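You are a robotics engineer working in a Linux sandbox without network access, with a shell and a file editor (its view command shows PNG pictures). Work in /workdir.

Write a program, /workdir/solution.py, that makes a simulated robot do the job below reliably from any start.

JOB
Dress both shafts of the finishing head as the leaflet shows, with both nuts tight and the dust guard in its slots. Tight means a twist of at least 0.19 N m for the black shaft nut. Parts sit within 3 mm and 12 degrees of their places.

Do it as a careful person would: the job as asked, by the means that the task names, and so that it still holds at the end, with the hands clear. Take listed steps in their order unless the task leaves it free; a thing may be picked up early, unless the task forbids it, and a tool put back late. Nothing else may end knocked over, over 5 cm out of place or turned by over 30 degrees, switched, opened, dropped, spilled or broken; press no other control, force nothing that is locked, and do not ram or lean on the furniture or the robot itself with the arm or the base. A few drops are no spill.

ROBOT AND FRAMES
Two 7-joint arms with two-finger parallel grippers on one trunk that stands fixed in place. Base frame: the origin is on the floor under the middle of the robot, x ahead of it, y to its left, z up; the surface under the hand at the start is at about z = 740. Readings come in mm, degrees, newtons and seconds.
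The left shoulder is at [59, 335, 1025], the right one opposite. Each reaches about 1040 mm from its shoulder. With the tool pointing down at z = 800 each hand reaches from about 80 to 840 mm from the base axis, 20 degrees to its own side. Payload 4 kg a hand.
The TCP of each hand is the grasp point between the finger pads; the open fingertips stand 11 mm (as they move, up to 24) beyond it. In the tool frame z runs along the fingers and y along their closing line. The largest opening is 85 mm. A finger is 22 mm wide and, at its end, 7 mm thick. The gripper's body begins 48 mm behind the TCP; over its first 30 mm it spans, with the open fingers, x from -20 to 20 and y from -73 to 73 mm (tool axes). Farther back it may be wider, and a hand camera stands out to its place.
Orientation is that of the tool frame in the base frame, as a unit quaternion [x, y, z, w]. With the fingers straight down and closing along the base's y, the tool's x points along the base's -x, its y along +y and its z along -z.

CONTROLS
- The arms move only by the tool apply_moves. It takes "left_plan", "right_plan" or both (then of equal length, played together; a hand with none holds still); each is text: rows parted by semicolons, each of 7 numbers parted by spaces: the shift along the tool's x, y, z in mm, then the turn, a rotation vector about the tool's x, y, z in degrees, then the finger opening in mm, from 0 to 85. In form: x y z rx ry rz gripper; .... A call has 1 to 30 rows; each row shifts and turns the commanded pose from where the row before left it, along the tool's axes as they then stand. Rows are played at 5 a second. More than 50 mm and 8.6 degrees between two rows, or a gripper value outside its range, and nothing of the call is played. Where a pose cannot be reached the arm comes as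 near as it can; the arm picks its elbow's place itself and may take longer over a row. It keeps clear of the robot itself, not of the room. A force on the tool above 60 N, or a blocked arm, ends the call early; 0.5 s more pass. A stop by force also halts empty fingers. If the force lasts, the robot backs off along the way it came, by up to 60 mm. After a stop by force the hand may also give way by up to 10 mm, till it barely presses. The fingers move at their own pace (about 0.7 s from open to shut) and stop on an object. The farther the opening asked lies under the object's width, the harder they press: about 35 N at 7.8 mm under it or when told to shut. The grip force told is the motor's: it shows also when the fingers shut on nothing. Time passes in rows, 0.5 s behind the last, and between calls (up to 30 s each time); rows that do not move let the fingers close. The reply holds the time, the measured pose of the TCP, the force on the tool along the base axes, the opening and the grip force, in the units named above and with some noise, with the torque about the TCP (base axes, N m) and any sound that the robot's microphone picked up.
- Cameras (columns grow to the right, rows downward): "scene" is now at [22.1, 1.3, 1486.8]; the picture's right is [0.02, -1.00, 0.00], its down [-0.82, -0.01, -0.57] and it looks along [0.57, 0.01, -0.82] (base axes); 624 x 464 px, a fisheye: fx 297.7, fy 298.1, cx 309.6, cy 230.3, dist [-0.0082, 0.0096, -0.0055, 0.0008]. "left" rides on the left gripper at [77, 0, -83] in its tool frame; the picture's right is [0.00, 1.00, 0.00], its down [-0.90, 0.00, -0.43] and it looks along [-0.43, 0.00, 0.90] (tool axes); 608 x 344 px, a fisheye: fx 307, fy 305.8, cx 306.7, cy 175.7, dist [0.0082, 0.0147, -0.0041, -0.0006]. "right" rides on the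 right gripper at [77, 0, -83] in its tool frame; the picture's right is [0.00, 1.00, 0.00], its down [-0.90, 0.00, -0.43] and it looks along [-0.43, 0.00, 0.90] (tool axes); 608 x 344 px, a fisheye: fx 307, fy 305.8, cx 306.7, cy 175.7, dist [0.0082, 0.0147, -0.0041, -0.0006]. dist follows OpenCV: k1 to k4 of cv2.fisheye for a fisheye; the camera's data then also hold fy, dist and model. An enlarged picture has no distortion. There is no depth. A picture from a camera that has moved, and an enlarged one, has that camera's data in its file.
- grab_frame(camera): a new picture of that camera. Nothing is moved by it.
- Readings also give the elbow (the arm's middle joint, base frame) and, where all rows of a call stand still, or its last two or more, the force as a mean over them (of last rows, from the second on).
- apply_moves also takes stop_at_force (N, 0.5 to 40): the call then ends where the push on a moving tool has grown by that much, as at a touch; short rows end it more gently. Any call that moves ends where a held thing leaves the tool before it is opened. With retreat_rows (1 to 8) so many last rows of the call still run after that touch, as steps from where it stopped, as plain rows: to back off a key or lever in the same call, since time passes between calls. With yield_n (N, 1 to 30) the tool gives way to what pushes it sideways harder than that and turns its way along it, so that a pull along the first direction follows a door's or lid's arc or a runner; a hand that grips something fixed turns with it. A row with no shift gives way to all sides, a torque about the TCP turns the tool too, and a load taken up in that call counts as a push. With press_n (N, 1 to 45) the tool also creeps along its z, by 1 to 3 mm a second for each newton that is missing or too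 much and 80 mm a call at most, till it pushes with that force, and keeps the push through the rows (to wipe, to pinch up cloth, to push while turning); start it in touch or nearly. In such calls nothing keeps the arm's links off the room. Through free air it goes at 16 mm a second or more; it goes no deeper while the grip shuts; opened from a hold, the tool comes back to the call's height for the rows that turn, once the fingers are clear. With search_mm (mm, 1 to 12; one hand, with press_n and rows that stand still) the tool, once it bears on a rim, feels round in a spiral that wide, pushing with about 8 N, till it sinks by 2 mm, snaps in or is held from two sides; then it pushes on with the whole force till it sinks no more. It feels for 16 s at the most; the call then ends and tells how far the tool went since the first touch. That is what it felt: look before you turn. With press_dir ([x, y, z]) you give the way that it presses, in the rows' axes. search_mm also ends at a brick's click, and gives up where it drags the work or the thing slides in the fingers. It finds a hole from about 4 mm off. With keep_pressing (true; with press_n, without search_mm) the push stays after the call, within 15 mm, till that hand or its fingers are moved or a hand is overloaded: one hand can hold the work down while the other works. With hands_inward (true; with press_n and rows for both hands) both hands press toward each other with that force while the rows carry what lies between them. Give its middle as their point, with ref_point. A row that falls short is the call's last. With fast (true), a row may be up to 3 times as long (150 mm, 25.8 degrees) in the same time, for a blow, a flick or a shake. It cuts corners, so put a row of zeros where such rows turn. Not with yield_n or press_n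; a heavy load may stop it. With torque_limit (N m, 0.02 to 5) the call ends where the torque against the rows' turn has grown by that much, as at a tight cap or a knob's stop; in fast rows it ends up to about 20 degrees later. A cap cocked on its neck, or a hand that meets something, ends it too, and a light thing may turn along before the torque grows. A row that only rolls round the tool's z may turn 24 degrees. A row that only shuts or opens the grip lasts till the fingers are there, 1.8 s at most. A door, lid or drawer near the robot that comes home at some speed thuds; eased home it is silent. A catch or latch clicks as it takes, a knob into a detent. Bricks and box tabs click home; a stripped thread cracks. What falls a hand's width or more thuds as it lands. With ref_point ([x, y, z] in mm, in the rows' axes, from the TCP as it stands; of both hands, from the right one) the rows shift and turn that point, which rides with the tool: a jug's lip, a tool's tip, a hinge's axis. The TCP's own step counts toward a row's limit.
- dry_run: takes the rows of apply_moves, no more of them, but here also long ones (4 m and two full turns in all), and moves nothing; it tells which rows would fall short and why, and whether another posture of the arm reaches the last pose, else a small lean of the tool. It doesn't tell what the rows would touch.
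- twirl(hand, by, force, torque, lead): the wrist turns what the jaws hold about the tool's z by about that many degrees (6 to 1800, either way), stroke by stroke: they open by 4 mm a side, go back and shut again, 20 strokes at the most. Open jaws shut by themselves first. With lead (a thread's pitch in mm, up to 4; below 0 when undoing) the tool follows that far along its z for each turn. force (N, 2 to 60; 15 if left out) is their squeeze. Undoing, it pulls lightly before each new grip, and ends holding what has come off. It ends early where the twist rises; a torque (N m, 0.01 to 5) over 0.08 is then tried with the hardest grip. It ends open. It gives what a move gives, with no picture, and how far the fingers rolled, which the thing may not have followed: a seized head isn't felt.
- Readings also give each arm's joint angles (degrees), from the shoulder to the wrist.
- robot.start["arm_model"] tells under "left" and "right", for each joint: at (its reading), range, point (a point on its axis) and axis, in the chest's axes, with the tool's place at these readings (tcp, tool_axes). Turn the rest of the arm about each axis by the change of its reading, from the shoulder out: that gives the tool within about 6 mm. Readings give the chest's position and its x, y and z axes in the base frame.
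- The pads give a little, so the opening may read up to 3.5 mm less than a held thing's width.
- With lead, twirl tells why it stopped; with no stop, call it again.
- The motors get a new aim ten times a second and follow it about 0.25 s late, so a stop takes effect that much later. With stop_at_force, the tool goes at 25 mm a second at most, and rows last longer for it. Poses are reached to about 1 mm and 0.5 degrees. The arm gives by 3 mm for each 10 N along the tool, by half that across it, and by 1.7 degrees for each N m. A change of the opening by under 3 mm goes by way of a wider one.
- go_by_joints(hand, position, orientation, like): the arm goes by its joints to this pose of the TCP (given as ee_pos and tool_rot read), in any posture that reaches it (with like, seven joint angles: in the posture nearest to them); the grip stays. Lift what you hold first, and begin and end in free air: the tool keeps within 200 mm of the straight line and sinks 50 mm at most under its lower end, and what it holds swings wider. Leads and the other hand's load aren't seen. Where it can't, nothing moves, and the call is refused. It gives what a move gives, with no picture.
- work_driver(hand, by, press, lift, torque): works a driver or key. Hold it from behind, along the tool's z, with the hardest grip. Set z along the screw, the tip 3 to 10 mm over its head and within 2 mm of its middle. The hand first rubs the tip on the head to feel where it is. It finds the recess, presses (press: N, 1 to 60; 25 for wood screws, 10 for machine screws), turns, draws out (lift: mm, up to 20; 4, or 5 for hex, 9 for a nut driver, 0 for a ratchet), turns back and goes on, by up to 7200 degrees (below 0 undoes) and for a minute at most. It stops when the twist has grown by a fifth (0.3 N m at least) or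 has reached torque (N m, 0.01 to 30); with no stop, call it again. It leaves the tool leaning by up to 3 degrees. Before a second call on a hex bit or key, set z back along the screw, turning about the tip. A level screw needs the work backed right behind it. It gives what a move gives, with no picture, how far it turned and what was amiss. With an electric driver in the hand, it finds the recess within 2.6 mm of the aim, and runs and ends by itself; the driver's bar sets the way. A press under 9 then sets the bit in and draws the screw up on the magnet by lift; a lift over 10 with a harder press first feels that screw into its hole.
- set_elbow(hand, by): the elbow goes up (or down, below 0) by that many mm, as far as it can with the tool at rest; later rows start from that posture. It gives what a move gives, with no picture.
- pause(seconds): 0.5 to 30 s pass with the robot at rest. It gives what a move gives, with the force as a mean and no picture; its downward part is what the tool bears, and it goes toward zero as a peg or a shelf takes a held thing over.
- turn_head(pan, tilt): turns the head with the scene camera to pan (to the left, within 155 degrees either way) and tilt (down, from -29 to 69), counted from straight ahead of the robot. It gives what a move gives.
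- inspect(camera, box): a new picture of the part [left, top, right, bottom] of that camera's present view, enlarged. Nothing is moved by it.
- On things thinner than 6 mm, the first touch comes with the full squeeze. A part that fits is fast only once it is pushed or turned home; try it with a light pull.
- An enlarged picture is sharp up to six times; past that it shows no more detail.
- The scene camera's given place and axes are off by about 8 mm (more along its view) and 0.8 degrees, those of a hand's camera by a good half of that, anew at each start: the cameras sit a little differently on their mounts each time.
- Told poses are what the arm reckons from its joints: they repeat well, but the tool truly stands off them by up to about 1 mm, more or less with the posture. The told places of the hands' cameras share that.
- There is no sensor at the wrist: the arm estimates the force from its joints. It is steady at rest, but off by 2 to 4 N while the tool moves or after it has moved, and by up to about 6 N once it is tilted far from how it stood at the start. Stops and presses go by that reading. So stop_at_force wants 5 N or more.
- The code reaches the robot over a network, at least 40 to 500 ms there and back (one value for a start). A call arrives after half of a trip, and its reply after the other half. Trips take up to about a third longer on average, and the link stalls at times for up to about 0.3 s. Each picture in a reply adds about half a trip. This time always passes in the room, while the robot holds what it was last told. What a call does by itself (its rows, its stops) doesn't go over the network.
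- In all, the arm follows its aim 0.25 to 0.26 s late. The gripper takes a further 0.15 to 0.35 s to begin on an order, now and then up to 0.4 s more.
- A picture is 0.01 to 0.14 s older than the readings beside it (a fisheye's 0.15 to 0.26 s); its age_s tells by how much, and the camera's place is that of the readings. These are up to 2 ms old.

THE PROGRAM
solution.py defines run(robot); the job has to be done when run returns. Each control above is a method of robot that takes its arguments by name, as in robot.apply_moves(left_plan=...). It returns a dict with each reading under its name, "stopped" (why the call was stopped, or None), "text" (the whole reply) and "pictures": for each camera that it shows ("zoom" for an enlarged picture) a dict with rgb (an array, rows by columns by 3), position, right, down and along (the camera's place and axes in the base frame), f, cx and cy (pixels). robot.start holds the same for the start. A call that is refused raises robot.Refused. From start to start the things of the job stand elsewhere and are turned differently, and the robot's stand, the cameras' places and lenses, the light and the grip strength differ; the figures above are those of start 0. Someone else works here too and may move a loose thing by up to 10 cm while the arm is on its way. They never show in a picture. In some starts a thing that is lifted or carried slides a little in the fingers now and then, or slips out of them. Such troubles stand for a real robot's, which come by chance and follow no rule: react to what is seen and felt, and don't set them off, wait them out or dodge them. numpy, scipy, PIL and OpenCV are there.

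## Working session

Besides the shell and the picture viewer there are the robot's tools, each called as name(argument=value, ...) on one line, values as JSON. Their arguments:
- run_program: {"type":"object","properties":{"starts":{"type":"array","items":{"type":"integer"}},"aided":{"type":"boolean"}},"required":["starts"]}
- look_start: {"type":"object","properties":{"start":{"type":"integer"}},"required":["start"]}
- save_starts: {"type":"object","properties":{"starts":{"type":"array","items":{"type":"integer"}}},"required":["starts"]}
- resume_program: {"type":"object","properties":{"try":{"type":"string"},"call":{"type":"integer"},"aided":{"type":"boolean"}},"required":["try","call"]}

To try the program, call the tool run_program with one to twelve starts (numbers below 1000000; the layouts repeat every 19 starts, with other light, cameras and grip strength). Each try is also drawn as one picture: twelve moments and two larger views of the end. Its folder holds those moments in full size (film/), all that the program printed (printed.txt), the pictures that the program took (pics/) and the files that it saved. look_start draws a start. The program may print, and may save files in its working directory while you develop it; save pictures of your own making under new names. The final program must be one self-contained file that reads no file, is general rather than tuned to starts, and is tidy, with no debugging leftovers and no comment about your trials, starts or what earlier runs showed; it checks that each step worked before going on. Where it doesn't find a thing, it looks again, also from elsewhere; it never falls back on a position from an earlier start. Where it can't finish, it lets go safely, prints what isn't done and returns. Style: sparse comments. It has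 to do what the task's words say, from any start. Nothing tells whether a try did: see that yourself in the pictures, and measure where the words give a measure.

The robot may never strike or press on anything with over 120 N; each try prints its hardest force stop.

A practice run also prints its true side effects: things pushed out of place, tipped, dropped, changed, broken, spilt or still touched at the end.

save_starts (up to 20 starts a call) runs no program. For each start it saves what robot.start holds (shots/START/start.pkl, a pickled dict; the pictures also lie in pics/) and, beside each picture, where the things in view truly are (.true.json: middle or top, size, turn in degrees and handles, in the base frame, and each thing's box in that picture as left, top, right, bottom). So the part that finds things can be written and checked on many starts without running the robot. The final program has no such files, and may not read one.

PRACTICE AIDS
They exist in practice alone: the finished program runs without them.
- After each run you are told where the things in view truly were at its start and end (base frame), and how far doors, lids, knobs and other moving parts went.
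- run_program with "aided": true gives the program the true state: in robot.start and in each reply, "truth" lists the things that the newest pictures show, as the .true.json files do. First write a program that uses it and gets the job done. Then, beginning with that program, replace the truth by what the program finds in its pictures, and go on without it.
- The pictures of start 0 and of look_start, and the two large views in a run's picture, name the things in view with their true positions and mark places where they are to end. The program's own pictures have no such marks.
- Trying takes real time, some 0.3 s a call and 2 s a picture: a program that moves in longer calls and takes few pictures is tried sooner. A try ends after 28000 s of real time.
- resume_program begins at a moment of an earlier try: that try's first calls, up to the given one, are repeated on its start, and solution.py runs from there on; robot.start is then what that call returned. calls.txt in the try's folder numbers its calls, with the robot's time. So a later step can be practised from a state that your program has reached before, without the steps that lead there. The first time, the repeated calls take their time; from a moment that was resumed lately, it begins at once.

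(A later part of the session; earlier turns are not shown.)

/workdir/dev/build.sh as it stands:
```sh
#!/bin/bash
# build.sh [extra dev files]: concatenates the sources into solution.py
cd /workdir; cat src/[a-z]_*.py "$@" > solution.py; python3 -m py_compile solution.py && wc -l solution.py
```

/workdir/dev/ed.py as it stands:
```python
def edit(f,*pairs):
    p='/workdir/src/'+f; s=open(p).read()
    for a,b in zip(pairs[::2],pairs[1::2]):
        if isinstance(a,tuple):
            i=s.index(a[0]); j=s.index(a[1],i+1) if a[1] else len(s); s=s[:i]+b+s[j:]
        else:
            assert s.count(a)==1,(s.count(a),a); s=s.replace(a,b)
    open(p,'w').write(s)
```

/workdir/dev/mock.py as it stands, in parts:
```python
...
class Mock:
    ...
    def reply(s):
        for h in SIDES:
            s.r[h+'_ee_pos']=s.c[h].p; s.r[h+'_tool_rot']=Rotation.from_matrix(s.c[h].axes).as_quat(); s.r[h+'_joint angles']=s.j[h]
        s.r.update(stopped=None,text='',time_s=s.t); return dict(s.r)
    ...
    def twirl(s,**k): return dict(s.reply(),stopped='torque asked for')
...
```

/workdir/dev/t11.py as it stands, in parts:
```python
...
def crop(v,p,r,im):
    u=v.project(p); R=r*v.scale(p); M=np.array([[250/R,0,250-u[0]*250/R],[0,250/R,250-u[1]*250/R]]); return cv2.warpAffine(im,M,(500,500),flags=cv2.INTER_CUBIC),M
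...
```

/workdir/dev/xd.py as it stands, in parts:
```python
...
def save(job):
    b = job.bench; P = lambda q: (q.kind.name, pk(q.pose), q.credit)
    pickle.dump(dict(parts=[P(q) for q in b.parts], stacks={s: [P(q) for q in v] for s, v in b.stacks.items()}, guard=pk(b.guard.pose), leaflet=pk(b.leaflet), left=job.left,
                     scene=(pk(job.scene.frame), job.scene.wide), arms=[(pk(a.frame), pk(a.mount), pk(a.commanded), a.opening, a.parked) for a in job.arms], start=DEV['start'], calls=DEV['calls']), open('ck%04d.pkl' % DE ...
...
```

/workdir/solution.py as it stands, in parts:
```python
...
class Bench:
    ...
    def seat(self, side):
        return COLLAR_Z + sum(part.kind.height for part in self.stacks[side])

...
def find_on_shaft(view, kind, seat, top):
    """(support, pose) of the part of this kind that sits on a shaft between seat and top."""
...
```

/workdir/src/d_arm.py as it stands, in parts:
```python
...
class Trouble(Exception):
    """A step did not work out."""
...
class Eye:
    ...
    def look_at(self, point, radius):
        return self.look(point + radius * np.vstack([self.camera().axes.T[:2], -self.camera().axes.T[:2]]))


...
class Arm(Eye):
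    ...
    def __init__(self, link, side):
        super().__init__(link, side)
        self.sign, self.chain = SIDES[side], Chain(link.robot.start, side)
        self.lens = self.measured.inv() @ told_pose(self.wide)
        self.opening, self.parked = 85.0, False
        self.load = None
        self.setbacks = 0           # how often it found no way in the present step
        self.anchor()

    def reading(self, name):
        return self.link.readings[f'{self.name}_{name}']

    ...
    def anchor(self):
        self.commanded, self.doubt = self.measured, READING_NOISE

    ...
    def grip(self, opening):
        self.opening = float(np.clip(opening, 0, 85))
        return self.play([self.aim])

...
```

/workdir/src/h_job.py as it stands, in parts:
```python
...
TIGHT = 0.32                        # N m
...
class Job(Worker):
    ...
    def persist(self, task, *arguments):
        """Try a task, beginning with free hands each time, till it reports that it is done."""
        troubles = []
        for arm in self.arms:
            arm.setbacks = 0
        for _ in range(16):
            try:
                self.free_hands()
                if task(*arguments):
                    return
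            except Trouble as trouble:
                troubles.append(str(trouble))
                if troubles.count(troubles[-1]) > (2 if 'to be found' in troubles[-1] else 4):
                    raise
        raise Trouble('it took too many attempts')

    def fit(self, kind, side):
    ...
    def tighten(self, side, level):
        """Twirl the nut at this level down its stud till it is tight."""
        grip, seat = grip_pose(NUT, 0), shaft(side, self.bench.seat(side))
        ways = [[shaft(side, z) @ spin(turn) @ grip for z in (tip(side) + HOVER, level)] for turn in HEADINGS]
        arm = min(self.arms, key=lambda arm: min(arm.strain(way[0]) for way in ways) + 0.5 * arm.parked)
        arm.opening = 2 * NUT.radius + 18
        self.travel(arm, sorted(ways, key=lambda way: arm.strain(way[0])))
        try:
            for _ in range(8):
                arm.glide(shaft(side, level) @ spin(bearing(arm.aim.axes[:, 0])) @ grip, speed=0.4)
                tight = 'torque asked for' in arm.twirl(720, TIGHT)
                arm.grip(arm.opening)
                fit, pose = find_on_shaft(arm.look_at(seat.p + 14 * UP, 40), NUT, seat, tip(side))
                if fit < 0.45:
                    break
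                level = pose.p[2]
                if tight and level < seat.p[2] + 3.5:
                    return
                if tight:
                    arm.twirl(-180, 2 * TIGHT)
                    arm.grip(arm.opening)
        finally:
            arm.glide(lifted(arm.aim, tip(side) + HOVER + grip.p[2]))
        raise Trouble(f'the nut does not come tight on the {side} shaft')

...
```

```bash
cd /workdir && cat > /tmp/e8.py <<'EOF'
exec(open('/workdir/dev/ed.py').read())
edit('h_job.py', '''                if tight and level < seat.p[2] + 3.5:
                    return
                if tight:
                    arm.twirl(-180, 2 * TIGHT)
                    arm.grip(arm.opening)
''', '''                if tight and level < seat.p[2] + 3.5:
                    arm.twirl(45, TIGHT)        # once more, since the twist is felt only roughly
                    return
                if tight:
                    arm.twirl(-180, 2 * TIGHT)
''', '''                arm.grip(arm.opening)
                fit, pose = find_on_shaft(arm.look_at(seat.p + 14''', '''                fit, pose = find_on_shaft(arm.look_at(seat.p + 14''',
'''                    raise
        raise Trouble('it took''', '''                    raise
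                print(f'Trying again because {trouble}.')
        raise Trouble('it took''')
edit('d_arm.py', '''        self.anchor()
        return reply['stopped'] or \'\'
''', '''        self.anchor()
        self.grip(self.opening)
        return reply['stopped'] or \'\'
''')
EOF
python3 /tmp/e8.py && bash dev/build.sh && awk 'length>120{print FILENAME": "FNR": "length}' src/*.py; grep -n "def tighten" -A 26 solution.py; grep -n "open(\|pickle\|truth\|DEV\b" solution.py; python3 dev/mock.py 8 12 | cut -c1-300
```

```text
2053 solution.py
1910:    def tighten(self, side, level):
1911-        """Twirl the nut at this level down its stud till it is tight."""
1912-        grip, seat = grip_pose(NUT, 0), shaft(side, self.bench.seat(side))
1913-        ways = [[shaft(side, z) @ spin(turn) @ grip for z in (tip(side) + HOVER, level)] for turn in HEADINGS]
1914-        arm = min(self.arms, key=lambda arm: min(arm.strain(way[0]) for way in ways) + 0.5 * arm.parked)
1915-        arm.opening = 2 * NUT.radius + 18
1916-        self.travel(arm, sorted(ways, key=lambda way: arm.strain(way[0])))
1917-        try:
1918-            for _ in range(8):
1919-                arm.glide(shaft(side, level) @ spin(bearing(arm.aim.axes[:, 0])) @ grip, speed=0.4)
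1920-                tight = 'torque asked for' in arm.twirl(720, TIGHT)
1921-                fit, pose = find_on_shaft(arm.look_at(seat.p + 14 * UP, 40), NUT, seat, tip(side))
1922-                if fit < 0.45:
1923-                    break
1924-                level = pose.p[2]
1925-                if tight and level < seat.p[2] + 3.5:
1926-                    arm.twirl(45, TIGHT)        # once more, since the twist is felt only roughly
1927-                    return
1928-                if tight:
1929-                    arm.twirl(-180, 2 * TIGHT)
1930-        finally:
1931-            arm.glide(lifted(arm.aim, tip(side) + HOVER + grip.p[2]))
1932-        raise Trouble(f'the nut does not come tight on the {side} shaft')
1933-
1934-    def set_down(self, arm, side):
1935-        """Put the load on a free patch of the board."""
1936-        kind = arm.load.kind
8 cpu 55 sim 917 short 39 hops 7 drag guard left lean 20 y 0 z 101 tilt 0
no park
12 cpu 45 sim 880 short 35 hops 10 [travel<calibrate<prepare: left arm finds no clear way] drag guard right lean 0 y 0 z 99 tilt 5
```

```bash
cd /workdir && wc -l solution.py && python -c "import ast;ast.parse(open('solution.py').read())" && ls runs | tail -3
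```

```text
2053 solution.py
039_start46
039_start65
039_start8
```

run_program(starts=[100,101,102,103], aided=false)

```text
start 100: the program ran to its end; ended at 1707 s after 685 calls; force stops 0; side effects: none; picture: runs/040_start100/film.png
truly, at the start (base frame, mm): steel flange middle [355.0, 40.0, 758.0], turned -90.0 degrees; red scouring drum middle [554.0, 256.0, 770.0], turned -97.0 degrees; orange spacer middle [471.0, -349.0, 760.0], turned 156.0 degrees; blue scouring drum middle [329.0, 232.0, 770.0], turned -41.0 degrees; orange spacer middle [382.0, -133.0, 760.0], turned -165.0 degrees; brass edge burnisher middle [457.0, 286.0, 761.0], turned 79.0 degrees; steel flange middle [295.0, 128.0, 754.0], turned -106.0 degrees; steel flange middle [350.0, -33.0, 758.0], turned 115.0 degrees; black bristle wheel middle [594.0, -354.0, 770.0], turned 175.0 degrees; orange spacer middle [291.0, -127.0, 753.0], turned -151.0 degrees; white cloth mop middle [339.0, -436.0, 769.0], turned 162.0 degrees; orange spacer middle [454.0, -470.0, 746.0], turned -75.0 degrees; green felt wheel middle [312.0, -295.0, 768.0], turned -87.0 degrees; steel flange middle [528.0, 144.0, 758.0], turned 77.0 degrees; yellow dust guard middle [572.0, -80.0, 806.0], turned -90.0 degrees; black shaft nut middle [277.0, -18.0, 748.0], turned 155.0 degrees
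truly, at the end (base frame, mm): steel flange middle [465.0, -12.0, 913.0], turned -106.0 degrees; red scouring drum middle [465.0, -12.0, 819.0], turned 180.0 degrees; orange spacer middle [465.0, -12.0, 841.0], turned -164.0 degrees; blue scouring drum middle [465.0, -12.0, 863.0], turned -92.0 degrees; orange spacer middle [465.0, -12.0, 885.0], turned -175.0 degrees; brass edge burnisher middle [465.0, -12.0, 900.0], turned -91.0 degrees; steel flange middle [465.0, -148.0, 921.0], turned -9.0 degrees; steel flange middle [465.0, -148.0, 798.0], turned 159.0 degrees; black bristle wheel middle [465.0, -148.0, 819.0], turned -90.0 degrees; orange spacer middle [465.0, -148.0, 883.0], turned 119.0 degrees; white cloth mop middle [465.0, -147.0, 862.0], turned -180.0 degrees; orange spacer middle [464.0, -148.0, 841.0], turned 64.0 degrees; green felt wheel middle [465.0, -147.0, 902.0], turned -90.0 degrees; steel flange middle [464.0, -12.0, 798.0], turned 69.0 degrees; yellow dust guard middle [524.0, -79.0, 816.0], turned -90.0 degrees; black shaft nut middle [465.0, -12.0, 927.0], turned 176.0 degrees
Trying again because the steel flange slipped out of the fingers.
The finishing head is dressed.

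start 101: the program ran to its end; ended at 1386 s after 622 calls; force stops 0; side effects: none; picture: runs/040_start101/film.png
truly, at the start (base frame, mm): steel flange middle [421.0, 150.0, 744.0], turned -97.0 degrees; red scouring drum middle [707.0, 225.0, 770.0], turned -11.0 degrees; orange spacer middle [534.0, -322.0, 760.0], turned 135.0 degrees; blue scouring drum middle [500.0, -1.0, 770.0], turned -175.0 degrees; orange spacer middle [424.0, -391.0, 746.0], turned 92.0 degrees; brass edge burnisher middle [602.0, 180.0, 763.0], turned -55.0 degrees; steel flange middle [438.0, -176.0, 753.0], turned 28.0 degrees; steel flange middle [438.0, -89.0, 752.0], turned -40.0 degrees; black bristle wheel middle [683.0, -425.0, 770.0], turned -70.0 degrees; orange spacer middle [502.0, -389.0, 760.0], turned -135.0 degrees; white cloth mop middle [470.0, -500.0, 767.0], turned 37.0 degrees; orange spacer middle [797.0, -356.0, 746.0], turned 28.0 degrees; green felt wheel middle [450.0, -296.0, 767.0], turned 2.0 degrees; steel flange middle [709.0, 129.0, 758.0], turned 65.0 degrees; yellow dust guard middle [722.0, -130.0, 806.0], turned -90.0 degrees; black shaft nut middle [611.0, 69.0, 762.0], turned 109.0 degrees
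truly, at the end (base frame, mm): steel flange middle [615.0, -197.0, 798.0], turned -97.0 degrees; red scouring drum middle [615.0, -61.0, 819.0], turned -88.0 degrees; orange spacer middle [615.0, -198.0, 841.0], turned -176.0 degrees; blue scouring drum middle [615.0, -61.0, 863.0], turned 180.0 degrees; orange spacer middle [614.0, -198.0, 883.0], turned 115.0 degrees; brass edge burnisher middle [615.0, -61.0, 900.0], turned -89.0 degrees; steel flange middle [615.0, -61.0, 913.0], turned 116.0 degrees; steel flange middle [615.0, -198.0, 921.0], turned -30.0 degrees; black bristle wheel middle [616.0, -198.0, 819.0], turned -90.0 degrees; orange spacer middle [615.0, -62.0, 885.0], turned -144.0 degrees; white cloth mop middle [616.0, -197.0, 862.0], turned 90.0 degrees; orange spacer middle [615.0, -61.0, 841.0], turned 58.0 degrees; green felt wheel middle [615.0, -198.0, 902.0], turned 0.0 degrees; steel flange middle [615.0, -62.0, 798.0], turned 54.0 degrees; yellow dust guard middle [674.0, -129.0, 816.0], turned -90.0 degrees; black shaft nut middle [615.0, -198.0, 935.0], turned 79.0 degrees
The finishing head is dressed.

start 102: the program ran to its end; ended at 1343 s after 644 calls; force stops 0; side effects: none; picture: runs/040_start102/film.png
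truly, at the start (base frame, mm): steel flange middle [470.0, 74.0, 758.0], turned 77.0 degrees; red scouring drum middle [642.0, 304.0, 770.0], turned 161.0 degrees; orange spacer middle [551.0, -224.0, 760.0], turned -180.0 degrees; blue scouring drum middle [391.0, 281.0, 766.0], turned 170.0 degrees; orange spacer middle [369.0, -150.0, 746.0], turned 152.0 degrees; brass edge burnisher middle [555.0, 306.0, 763.0], turned 25.0 degrees; steel flange middle [493.0, 169.0, 758.0], turned 66.0 degrees; steel flange middle [387.0, 156.0, 752.0], turned 173.0 degrees; black bristle wheel middle [639.0, -343.0, 770.0], turned 179.0 degrees; orange spacer middle [522.0, -397.0, 756.0], turned -20.0 degrees; white cloth mop middle [418.0, -397.0, 768.0], turned -166.0 degrees; orange spacer middle [699.0, -223.0, 760.0], turned -54.0 degrees; green felt wheel middle [460.0, -210.0, 768.0], turned -55.0 degrees; steel flange middle [681.0, 156.0, 758.0], turned -10.0 degrees; yellow dust guard middle [672.0, -30.0, 806.0], turned -90.0 degrees; black shaft nut middle [584.0, 193.0, 762.0], turned -122.0 degrees
truly, at the end (base frame, mm): steel flange middle [565.0, 38.0, 913.0], turned 56.0 degrees; red scouring drum middle [565.0, 38.0, 819.0], turned 90.0 degrees; orange spacer middle [565.0, -98.0, 841.0], turned 159.0 degrees; blue scouring drum middle [565.0, 38.0, 863.0], turned 89.0 degrees; orange spacer middle [565.0, -99.0, 883.0], turned 162.0 degrees; brass edge burnisher middle [565.0, 38.0, 900.0], turned 0.0 degrees; steel flange middle [564.0, -98.0, 798.0], turned 55.0 degrees; steel flange middle [565.0, -97.0, 921.0], turned 168.0 degrees; black bristle wheel middle [565.0, -98.0, 819.0], turned 180.0 degrees; orange spacer middle [565.0, 38.0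, 885.0], turned 97.0 degrees; white cloth mop middle [565.0, -98.0, 862.0], turned -90.0 degrees; orange spacer middle [565.0, 38.0, 841.0], turned -24.0 degrees; green felt wheel middle [565.0, -98.0, 902.0], turned 1.0 degrees; steel flange middle [565.0, 38.0, 798.0], turned -39.0 degrees; yellow dust guard middle [624.0, -30.0, 816.0], turned -90.0 degrees; black shaft nut middle [565.0, 38.0, 927.0], turned -132.0 degrees
Trying again because the steel flange slipped out of the fingers.
The finishing head is dressed.

start 103: the program ran to its end; ended at 1482 s after 667 calls; force stops 0; side effects: none; picture: runs/040_start103/film.png
truly, at the start (base frame, mm): steel flange middle [543.0, 212.0, 758.0], turned 95.0 degrees; red scouring drum middle [629.0, 304.0, 770.0], turned -7.0 degrees; orange spacer middle [589.0, -138.0, 760.0], turned -71.0 degrees; blue scouring drum middle [501.0, 359.0, 770.0], turned -79.0 degrees; orange spacer middle [532.0, -163.0, 760.0], turned 140.0 degrees; brass edge burnisher middle [590.0, 386.0, 761.0], turned 172.0 degrees; steel flange middle [451.0, 227.0, 757.0], turned -177.0 degrees; steel flange middle [482.0, 57.0, 758.0], turned -180.0 degrees; black bristle wheel middle [765.0, -264.0, 768.0], turned 17.0 degrees; white cloth mop middle [465.0, -311.0, 769.0], turned 61.0 degrees; orange spacer middle [622.0, -255.0, 760.0], turned 71.0 degrees; green felt wheel middle [432.0, -151.0, 763.0], turned 175.0 degrees; steel flange middle [729.0, 220.0, 758.0], turned -19.0 degrees; yellow dust guard middle [722.0, 20.0, 806.0], turned -90.0 degrees; black shaft nut middle [416.0, 140.0, 748.0], turned 23.0 degrees; black shaft nut middle [424.0, -19.0, 748.0], turned -77.0 degrees
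truly, at the end (base frame, mm): steel flange middle [615.0, -47.0, 798.0], turned 54.0 degrees; red scouring drum middle [615.0, 88.0, 819.0], turned -2.0 degrees; orange spacer middle [615.0, -48.0, 841.0], turned -77.0 degrees; blue scouring drum middle [615.0, 88.0, 863.0], turned -90.0 degrees; orange spacer middle [615.0, 88.0, 885.0], turned 178.0 degrees; brass edge burnisher middle [615.0, 88.0, 900.0], turned 91.0 degrees; steel flange middle [614.0, -48.0, 921.0], turned 50.0 degrees; steel flange middle [615.0, 89.0, 913.0], turned 161.0 degrees; black bristle wheel middle [615.0, -47.0, 819.0], turned -1.0 degrees; orange spacer middle [615.0, -47.0, 883.0], turned -117.0 degrees; white cloth mop middle [615.0, -48.0, 862.0], turned 91.0 degrees; orange spacer middle [615.0, 88.0, 841.0], turned 112.0 degrees; green felt wheel middle [615.0, -47.0, 902.0], turned -180.0 degrees; steel flange middle [615.0, 88.0, 798.0], turned -29.0 degrees; yellow dust guard middle [674.0, 20.0, 816.0], turned -90.0 degrees; black shaft nut middle [615.0, 88.0, 927.0], turned 32.0 degrees
The finishing head is dressed.
```

```bash
cd /workdir && ls runs/040_start100 && ls runs/040_start100/film && nproc && uptime && ps aux --sort=-%cpu | head -8
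```

```text
calls.txt
film
film.png
pics
printed.txt
solution.py
00_0s.png
01_54s.png
02_91s.png
03_151s.png
04_236s.png
05_370s.png
06_527s.png
07_726s.png
08_901s.png
09_1109s.png
10_1317s.png
11_1707s.png
2
 14:06:38 up 18:12,  0 users,  load average: 0.08, 0.03, 0.03
USER       PID %CPU %MEM    VSZ   RSS TTY      STAT START   TIME COMMAND
root      9702  0.5  0.0      0     0 ?        I    10:15   1:15 [kdamond.0]
root         1  0.4  0.3  68628 15044 ?        S<Ll Dec23   4:36 /process_api --firecracker-init --addr 0.0.0.0:2024 --max-ws-buffer-size 32768 --block-local-connections --log-vsock-port 5002 --control-vsock-port 5001 --listen-vsock-port 2024 --tcp-readiness-only --auth-required
root     11328  0.0  0.0      0     0 ?        I    12:50   0:00 [kworker/1:0-virtio_vsock]
root        43  0.0  0.0      0     0 ?        SN   Dec23   0:10 [khugepaged]
root     11277  0.0  0.0      0     0 ?        I    12:38   0:00 [kworker/0:2-virtio_vsock]
```

View /workdir/runs/040_start100/film.png

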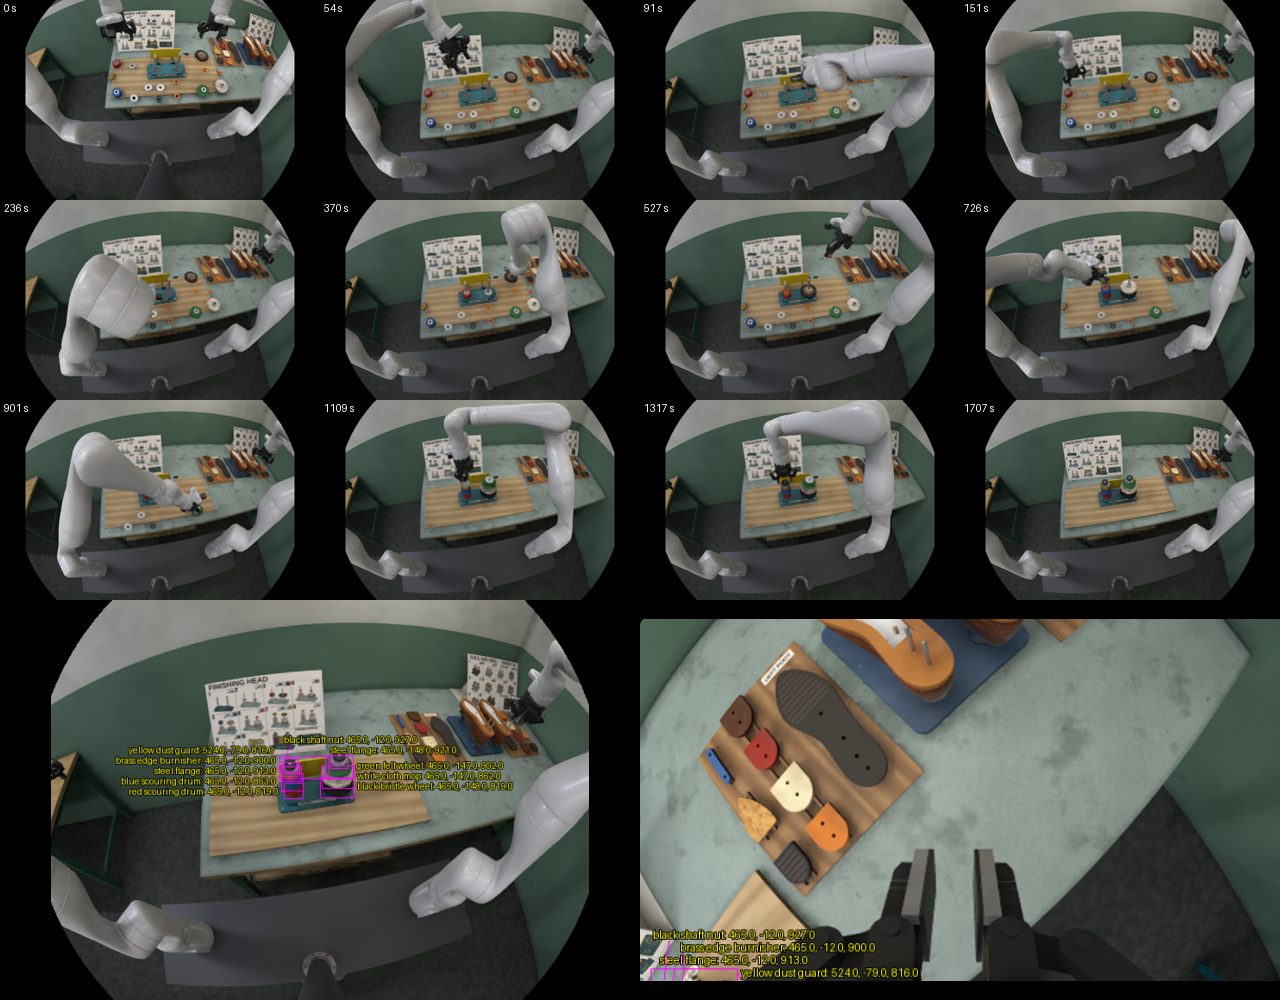

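```bash
cd /workdir && for s in 100 101 102 103; do echo == $s; ls -l --time-style=full-iso runs/040_start$s | awk '{print $7,$9}' | tr '\n' ' '; echo; ls runs/040_start$s/pics | wc -l; ls -l --time-style=full-iso runs/040_start$s/pics | sed -n '2p;$p' | awk '{print $7,$9}'; grep -n twirl runs/040_start$s/calls.txt | cut -c1-200; done
python - <<'E'
from PIL import Image
import glob
ims=[]
for s in (100,101,102,103):
    im=Image.open(f'/workdir/runs/040_start{s}/film.png').crop((0,600,640,1000))
    f=sorted(glob.glob(f'/workdir/runs/040_start{s}/film/11_*'))[0]
    a=Image.open(f); print(a.size)
    w,h=a.size
    ims.append(a.crop((int(w*.25),int(h*.15),int(w*.75),int(h*.65))).resize((640,476),Image.LANCZOS))
o=Image.new('RGB',(1280,952))
for i,a in enumerate(ims): o.paste(a,((i%2)*640,(i//2)*476))
o.save('/tmp/a.png')
E
```

```text
== 100
  00:00:00.000000000 calls.txt 14:06:16.346365142 film 00:00:00.000000000 film.png 14:05:28.409736144 pics 14:05:28.530367289 printed.txt 12:56:38.908893604 solution.py 
208
00:00:00.000000000 000_left.json
00:00:00.000000000 746_zoom.png
564:564 1185.1 s twirl
569:569 1246.2 s twirl
574:574 1316.5 s twirl
578:578 1336.7 s twirl
638:638 1498.5 s twirl
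643:643 1560.8 s twirl
648:648 1631.9 s twirl
652:652 1651.7 s twirl
== 101
  00:00:00.000000000 calls.txt 14:00:44.462380046 film 00:00:00.000000000 film.png 13:59:55.645752079 pics 13:59:55.790382232 printed.txt 12:56:38.860405421 solution.py 
200
00:00:00.000000000 000_left.json
00:00:00.000000000 679_zoom.png
526:526 932.3 s twirl
531:531 992.6 s twirl
536:536 1052.5 s twirl
541:541 1073.3 s twirl
545:545 1089.8 s twirl
581:581 1191.7 s twirl
586:586 1251.3 s twirl
591:591 1319.6 s twirl
595:595 1339.2 s twirl
== 102
  00:00:00.000000000 calls.txt 14:03:21.106373012 film 00:00:00.000000000 film.png 14:02:34.692166024 pics 14:02:34.814375091 printed.txt 12:56:38.580888166 solution.py 
204
00:00:00.000000000 000_left.json
00:00:00.000000000 701_zoom.png
544:544 896.0 s twirl
549:549 954.9 s twirl
554:554 1014.5 s twirl
559:559 1034.7 s twirl
563:563 1050.4 s twirl
602:602 1152.7 s twirl
607:607 1211.5 s twirl
612:612 1278.8 s twirl
616:616 1296.8 s twirl
== 103
  00:00:00.000000000 calls.txt 14:03:52.282371612 film 00:00:00.000000000 film.png 14:03:10.869893230 pics 14:03:10.994373466 printed.txt 12:56:36.820271746 solution.py 
208
00:00:00.000000000 000_left.json
00:00:00.000000000 727_zoom.png
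566:566 1024.9 s twirl
571:571 1084.2 s twirl
576:576 1143.4 s twirl
581:581 1163.8 s twirl
585:585 1179.9 s twirl
624:624 1285.0 s twirl
629:629 1345.2 s twirl
634:634 1412.6 s twirl
638:638 1430.5 s twirl
(640, 400)
(640, 400)
(640, 400)
(640, 400)
```

View /tmp/a.png

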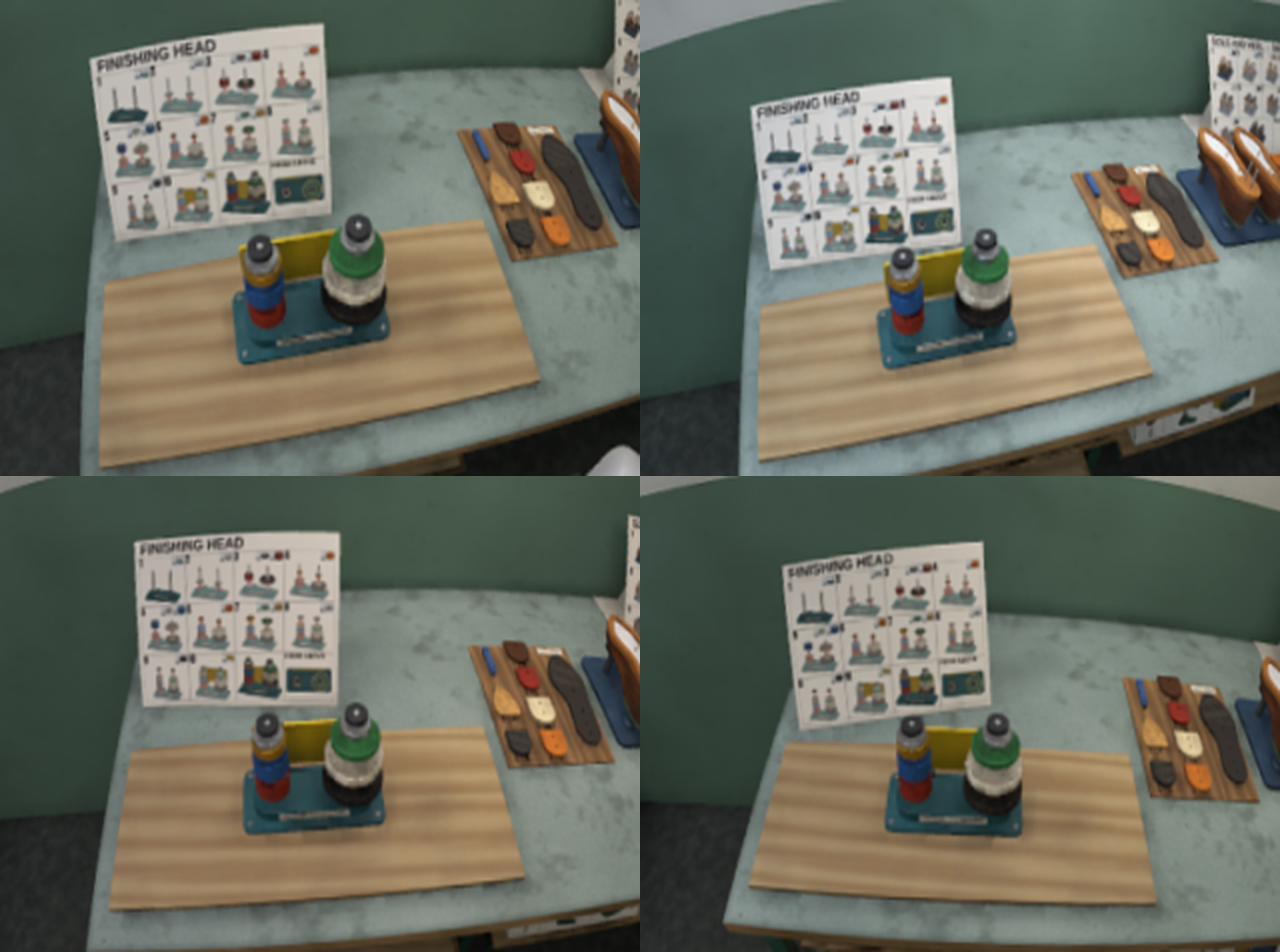

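```bash
cd /workdir && grep -n '#' solution.py | cut -c1-170 | head -70; echo; grep -n -i -E 'trial|start [0-9]|earlier|debug|truth|open\(|pickle|imwrite|savez' solution.py | cut -c1-160; echo; grep -n 'def ' solution.py | wc -l; sed -n 1,30p solution.py
```

```text
13:# ---------------------------------------------------------------- geometry (mm, degrees)
129:# ---------------------------------------------------------------- shapes of the kit
139:    profile: list                   # (radius, z) up the outside
140:    bore: float = 0                 # radius of a round hole; 0 for the square one
142:    rough: float = 0                # unevenness of the rim
143:    hub: bool = False               # gripped by a raised hub
219:# The leaflet's steps 2 to 9: what goes on the left (scour) and the right (polish) shaft.
224:# The head's frame: on the board midway between the shafts, x toward the guard.
229:THREAD, PITCH = 10.3, 1.5           # a nut meets the thread this far over its stack
238:CLIPS, SLOTS = Pose([107, 0, 0]), Pose([SLOT_X, 0, 9])      # the guard in its rack, and where it belongs
239:LEAFLET_STAND = ((0, -211, 0), (200, 211, 301))       # along the leaning sheet, with its back leg
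299:# ---------------------------------------------------------------- shape of the hand
349:# ---------------------------------------------------------------- fitting shapes to pictures
578:# ---------------------------------------------------------------- the robot
739:        self.setbacks = 0           # how often it found no way in the present step
895:# ---------------------------------------------------------------- what is on the bench
897:# Colours beside the board's wood: log red/green, log blue/green, their tolerance, range of log brightness.
906:# How a part may lie (flat, leaning, on edge, upside down), with its handicap on a ledge and on the level.
985:    credit: float = 0.0             # how well it was last seen
986:    failed: list = field(default_factory=list)      # grips that came to nothing
1188:# ---------------------------------------------------------------- planning
1192:LEANS = {40: 0, 55: 0.3, 20: 0.8, 70: 0.8, 0: 1.2, 90: 2}       # with what each costs
1193:SPARE = 10                          # how much wider than a part the fingers open
1201:    held: Pose                      # the part in the tool's frame
1202:    inverted: bool = False          # taken upside down, to be stood on its edge
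1214:    approach: list                  # tool poses from well above down to the grip
1215:    goal: Pose                      # where the part is let go
1216:    relay: bool                     # only set down, for a better grip
1254:        self.pulled = []            # where each earlier pull began, and its shift
1529:# ---------------------------------------------------------------- moving and looking
1531:# Views of the head for calibrating a hand camera: turn toward the arm's side, lean, place of the camera.
1721:# ---------------------------------------------------------------- the job
1723:TIGHT = 0.32                        # N m
1724:SQUEEZE = 10                        # how far under a part's width the fingers are told to close
1732:        self.offered = False        # whether the part in turn has been brought to its place
1926:                    arm.twirl(45, TIGHT)        # once more, since the twist is felt only roughly

1254:        self.pulled = []            # where each earlier pull began, and its shift

217
"""Dress both shafts of the finishing head, tighten the nuts and fit the dust guard."""
from dataclasses import dataclass, field
from itertools import islice, product

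import cv2
import numpy as np
from scipy.spatial.transform import Rotation

UP = np.array([0.0, 0.0, 1.0])
SIDES = {'left': 1, 'right': -1}


# ---------------------------------------------------------------- geometry (mm, degrees)

def unit(v):
    return v / np.maximum(np.linalg.norm(v, axis=-1, keepdims=True), 1e-12)


def rot(vector):
    return cv2.Rodrigues(np.radians(np.asarray(vector, float)))[0]


def rotvec(matrix):
    return Rotation.from_matrix(matrix).as_rotvec(degrees=True)


def wrap(angle, period=360):
    return (angle + period / 2) % period - period / 2
```

```bash
cd /workdir && cat src/h_job.py
```

```text
# ---------------------------------------------------------------- the job

TIGHT = 0.32                        # N m
SQUEEZE = 10                        # how far under a part's width the fingers are told to close


class Job(Worker):
    def __init__(self, robot):
        super().__init__(robot)
        self.left = [f'the {kind.name} on the {side} shaft' for step in STEPS for side, kind in zip(SIDES, step)]
        self.left.append('the dust guard in its slots')
        self.offered = False        # whether the part in turn has been brought to its place

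    def work(self):
        self.prepare()
        for step in STEPS:
            for side, kind in zip(SIDES, step):
                self.persist(self.fit, kind, side)
                self.left.pop(0)
        self.persist(self.fit_guard)
        self.left.pop(0)

    def persist(self, task, *arguments):
        """Try a task, beginning with free hands each time, till it reports that it is done."""
        troubles = []
        for arm in self.arms:
            arm.setbacks = 0
        for _ in range(16):
            try:
                self.free_hands()
                if task(*arguments):
                    return
            except Trouble as trouble:
                troubles.append(str(trouble))
                if troubles.count(troubles[-1]) > (2 if 'to be found' in troubles[-1] else 4):
                    raise
                print(f'Trying again because {trouble}.')
        raise Trouble('it took too many attempts')

    def fit(self, kind, side):
        """Make one move toward getting a part onto a shaft; whether it is now in its place."""
        seat = shaft(side, self.bench.seat(side))
        pose = self.inspect_shaft(kind, side) if self.offered else None
        if pose and kind is NUT:
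            self.tighten(side, pose.p[2])
        elif pose is None or pose.p[2] > seat.p[2] + 3:
            self.offered = pose is not None
            self.bring(self.bench.note(kind, pose, 1) if pose else self.choose(kind, side), side)
            return False
        self.bench.stacks[side].append(Part(kind, seat))
        self.offered = False
        return True

    def bring(self, part, side):
        plan = self.planner.plan(self.arms, [part], side)
        if plan is None:
            return self.drag(part, side)
        self.pick(plan)
        if plan.relay:
            self.set_down(plan.arm, side)
        else:
            self.offered = True
            self.thread(plan.arm, side)

    def choose(self, kind, side):
        """Find the handiest part of this kind, or one that was dropped, and look at it closely."""
        if not self.bench.loose(kind):
            self.search(kind)
        parts = [part for part in self.bench.loose(kind) if part.dropped] or self.bench.loose(kind)
        plan = self.planner.plan(self.arms, parts, side)
        part = plan.part if plan else parts[0]
        return self.examine(plan.arm if plan else self.nearest_arm(part.middle), part)

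    def drag(self, part, side):
        plan = self.planner.drag(self.arms, part, side)
        if plan is None:
            raise Trouble(f'the {part.kind.name} cannot be gripped where it lies')
        arm, arm.opening, way = plan
        self.travel(arm, [way])
        arm.glide(way[1].shifted(12 * UP), speed=0.6)
        arm.feel(way[1].shifted(-5 * UP), 5)
        arm.glide(arm.aim.shifted(1.5 * UP))
        for start, end in zip(way[1:3], way[2:4]):
            arm.feel(arm.aim.shifted(end.p - start.p), 12)
        arm.glide(arm.aim.shifted(60 * UP), speed=0.6)
        part.pose = part.pose.shifted(way[3].p - way[1].p)

    def pick(self, plan):
        arm, part, (above, near, grip) = plan.arm, plan.part, plan.approach
        width = 2 * part.kind.grip_radius
        arm.opening = min(85, width + SPARE)
        part.failed.append(grip)
        self.travel(arm, [plan.approach])
        arm.glide(near)
        if arm.feel(grip, 9) and arm.pose.gap(grip)[0] > 2.5:
            arm.glide(near, above)
            raise Trouble(f'the fingers met something on the way to the {part.kind.name}')
        arm.grip(width - SQUEEZE)
        if not arm.holds(width):
            arm.grip(width + SPARE)
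            arm.glide(near, above)
            raise Trouble(f'the fingers missed the {part.kind.name}')
        self.bench.parts.remove(part)
        arm.load = plan.load
        arm.glide(near, speed=0.3)
        arm.glide(above, speed=0.5)
        self.check_hold(arm, part.middle)

    def check_hold(self, arm, below=None):
        """Raise if the load has gone; it is then expected on the bench below."""
        kind = arm.load.kind
        if not arm.holds(2 * kind.grip_radius):
            below = arm.pose.p * [1, 1, 0] if below is None else below
            arm.load = None
            arm.grip(2 * kind.grip_radius + SPARE)
            self.bench.note(kind, Pose([*below[:2], 0]), 0.2).dropped = True
            raise Trouble(f'the {kind.name} slipped out of the fingers')

    def carry(self, arm, ways):
        """Bring the load to the start of one of these ways, so that the hand can follow the rest of it."""
        try:
            self.travel(arm, ([pose @ arm.load.held.inv() for pose in way] for way in ways))
        finally:
            self.check_hold(arm)

    def regard_load(self, arm):
        """See how the load sits in the fingers."""
        kind, expected = arm.load.kind, arm.pose @ arm.load.held
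        view = arm.look_at(expected.out(kind.middle), kind.radius + 14)
        fit, pose = find_held(view, kind, expected)
        self.check_hold(arm)
        if fit < 0.4:
            raise Trouble(f'the {kind.name} sits askew in the fingers')
        arm.load = Load(kind, arm.pose.inv() @ pose)

    def hover(self, arm, side):
        turns = range(0, 360, 10 if arm.load.kind.bore else 90)
        goals = self.planner.on_shaft(arm, arm.load, side, turns)
        self.carry(arm, ([lifted(goal, tip(side) + HOVER), goal] for _, goal in goals))

    def align(self, arm, side):
        """Set the load true to the shaft, just over its tip; returns the load's pose there."""
        self.regard_load(arm)
        kind, seen = arm.load.kind, arm.pose @ arm.load.held
        turn = bearing(seen.axes[:, 0] - np.cross(UP, seen.axes[:, 1]))
        start = shaft(side, tip(side) + 8) @ spin(turn if kind.bore else 90 * round(turn / 90))
        poses = [pose @ arm.load.held.inv() for pose in (lifted(start, tip(side) + HOVER), start)]
        if arm.follow(arm.joints, arm.aim, poses) is None:
            raise Trouble(f'the {kind.name} has turned too far in the fingers')
        arm.glide(*poses, speed=0.5)
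        return start

    def thread(self, arm, side):
        """Slide the load down a shaft, a nut to the start of its thread, and let it go."""
        kind = arm.load.kind
        self.hover(arm, side)
        for _ in range(4):
            low = self.planner.depth(arm.load, side, bearing(self.align(arm, side).axes[:, 0]))
            enough = low + 3.5 if kind is NUT else max(low + 1, min(low + 8, SQUARE_TOP[side] - 1.5))
            for force in (8, 12):
                if arm.level > low + 1.5 and arm.feel(arm.aim.shifted((low - arm.level) * UP), force):
                    if force < 12 and arm.level > enough:
                        arm.wiggle(7, 2.5)
            self.check_hold(arm)
            up = arm.aim.shifted((tip(side) + HOVER - arm.level) * UP)
            if arm.level < enough:
                arm.grip(2 * kind.grip_radius + SPARE)
                arm.load = None
                arm.glide(up, speed=0.7)
                return
            arm.glide(up, speed=0.4)
            arm.rest()
        raise Trouble(f'the {kind.name} does not go down the {side} shaft')

    def inspect_shaft(self, kind, side):
        """The pose of a part of this kind above a shaft's stack, or None."""
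        seat, views = shaft(side, self.bench.seat(side)), []
        arm = self.nearest_arm(seat.p)
        arm.opening = 85
        for _ in range(3):
            distance = max(190, tip(side) - seat.p[2] + 130)
            self.vantage(arm, seat.out(kind.middle), kind.radius / 2, distance, (28, 45), views)
            span = np.array([-1, 1]) * max(kind.radius, 40)
            views.append(arm.look(seat.out(grid(span, span, [0, 50 if not views else tip(side) - seat.p[2] + 40]))))
            fit, pose = find_on_shaft(views[-1], kind, seat, tip(side))
            if fit > 0.5:
                return pose
        return None

    def tighten(self, side, level):
        """Twirl the nut at this level down its stud till it is tight."""
        grip, seat = grip_pose(NUT, 0), shaft(side, self.bench.seat(side))
        ways = [[shaft(side, z) @ spin(turn) @ grip for z in (tip(side) + HOVER, level)] for turn in HEADINGS]
        arm = min(self.arms, key=lambda arm: min(arm.strain(way[0]) for way in ways) + 0.5 * arm.parked)
        arm.opening = 2 * NUT.radius + 18
        self.travel(arm, sorted(ways, key=lambda way: arm.strain(way[0])))
        try:
            for _ in range(8):
                arm.glide(shaft(side, level) @ spin(bearing(arm.aim.axes[:, 0])) @ grip, speed=0.4)
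                tight = 'torque asked for' in arm.twirl(720, TIGHT)
                fit, pose = find_on_shaft(arm.look_at(seat.p + 14 * UP, 40), NUT, seat, tip(side))
                if fit < 0.45:
                    break
                level = pose.p[2]
                if tight and level < seat.p[2] + 3.5:
                    arm.twirl(45, TIGHT)        # once more, since the twist is felt only roughly
                    return
                if tight:
                    arm.twirl(-180, 2 * TIGHT)
        finally:
            arm.glide(lifted(arm.aim, tip(side) + HOVER + grip.p[2]))
        raise Trouble(f'the nut does not come tight on the {side} shaft')

    def set_down(self, arm, side):
        """Put the load on a free patch of the board."""
        kind = arm.load.kind
        self.carry(arm, ([goal.shifted(49 * UP), goal] for _, goal in self.planner.on_board(arm, arm.load, side)))
        arm.glide(arm.aim.shifted(-35 * UP), speed=0.6)
        arm.feel(arm.aim.shifted(-16 * UP), 7)
        self.bench.note(kind, arm.pose @ arm.load.held, 0.5)
        arm.grip(2 * kind.grip_radius + SPARE)
        arm.load = None
        arm.glide(arm.aim.shifted(60 * UP))

    def free_hands(self):
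        """Put down what a hand still holds."""
        for arm in self.arms:
            if arm.load and arm.load.kind is GUARD:
                self.stand_guard(arm, self.bench.guard.pose)
                self.leave_guard(arm)
            elif arm.load:
                self.set_down(arm, 'left' if arm.pose.p[1] > 0 else 'right')

    def finish(self):
        self.persist(self.withdraw)

    def guard_view(self, eye, pose, zoom=1.4, arm=None):
        """A camera's view round a pose of the guard, past the shafts and the hand that holds it."""
        view = eye.look(pose.out(GUARD.middle + zoom * (GUARD.hull - GUARD.middle)))
        for hull in self.bench.shaft_hulls() + [corners(box) for box in (HOUSING, *SLOT_BLOCKS)]:
            view.paint(view.open, hull)
        for *point, radius in hand_points(arm.opening) if arm else []:
            view.paint(view.open, arm.pose.out(point) + (radius + 5) * circle(1, 0, 8)[:, :3] @ view.camera.axes.T)
        return view

    def seek_guard(self):
        """Look for the guard from the head, then with each hand."""
        for eye, zoom in [(self.scene, 1.5), (self.scene, 2.6)] + [(arm, 2) for arm in self.arms]:
            if eye in self.arms:
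                self.vantage(eye, CLIPS.out(GUARD.middle), 60, 300, (25, 45), skip=self.bench.guard)
            if pose := locate_guard(self.guard_view(eye, CLIPS, zoom)):
                return pose
        raise Trouble('no standing dust guard is to be found')

    def fit_guard(self):
        """Make one move toward getting the guard into its slots; whether it is now there."""
        self.withdraw()
        seen = self.offered and find_guard(self.guard_view(self.scene, SLOTS), SLOTS, (0.5, 1, 5, 3, 1, 0.5))
        if seen and stands_at(seen, SLOTS):
            return True
        self.bench.guard.pose = self.seek_guard()
        arm, self.offered = self.take_guard(), True
        if not self.stand_guard(arm, SLOTS):
            raise Trouble('the dust guard does not go into its slots')
        self.leave_guard(arm)
        return False

    def take_guard(self):
        hand = hand_points(GUARD_OPENING)
        for _, (arm, load, way) in islice(self.planner.guard_plans(self.arms), 25):
            if any(self.planner.descents(arm, way, hand)):
                break
        else:
            raise Trouble('the dust guard is out of reach')
        arm.opening = GUARD_OPENING
        self.travel(arm, [way])
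        if arm.feel(way[1], 7) and arm.pose.gap(way[1])[0] > 3:
            arm.glide(way[0])
            raise Trouble('the fingers met something on the way to the dust guard')
        arm.grip(0)
        arm.load, self.bench.guard.pose = load, way[1] @ load.held
        return arm

    def regard_guard(self, arm):
        """See how far the guard has slid or turned in the fingers."""
        if not arm.holds(2 * GUARD.grip_radius):
            self.leave_guard(arm)
            raise Trouble('the dust guard slipped out of the fingers')
        guess = arm.pose @ arm.load.held
        if seen := find_guard(self.guard_view(self.scene, guess, arm=arm), guess, (0.3, 10, 30, 12, 0.2, 0.2)):
            arm.load = Load(GUARD, arm.pose.inv() @ seen)

    def stand_guard(self, arm, place):
        """Draw the held guard out and lower it with its tabs into the slots or the clips; whether they went home."""
        for _ in range(4):
            for over in (drawn_out(arm.aim @ arm.load.held), drawn_out(place)):
                for _ in range(3):
                    arm.feel(over @ arm.load.held.inv(), 12)
                    arm.rest()
                    self.regard_guard(arm)
                    if over.gap(arm.pose @ arm.load.held)[0] < 4:
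                        break
            arm.glide(drawn_out(place) @ arm.load.held.inv(), speed=0.3)
            home = place.shifted(-2 * place.z) @ arm.load.held.inv()
            if arm.feel(home, 6) and arm.level > place.p[2] + 3 and arm.holds(2 * GUARD.grip_radius):
                arm.wiggle(8, 3)
                arm.feel(home, 6)
            self.regard_guard(arm)
            if stands_at(arm.pose @ arm.load.held, place):
                self.bench.guard.pose = place
                return True
        return False

    def leave_guard(self, arm):
        arm.grip(2 * GUARD.grip_radius + SPARE)
        arm.load = None
        arm.glide(lifted(arm.aim, SLOTS.p[2] + GUARD.height + 45), speed=0.5)


def stands_at(guard, place):
    """Whether the guard is seen in the plane and at the height of this place."""
    tabs = grid([0], [-SLOT_Y, SLOT_Y], [0])
    return abs(guard.out(tabs) - place.out(tabs))[:, ::2].max() < 3


def run(robot):
    job = Job(robot)
    for stage in (job.work, job.finish):
        try:
            stage()
        except Trouble as trouble:
            print(f'Stopped because {trouble}.')
    print('Not done: ' + '; '.join(job.left) + '.' if job.left else 'The finishing head is dressed.')
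```

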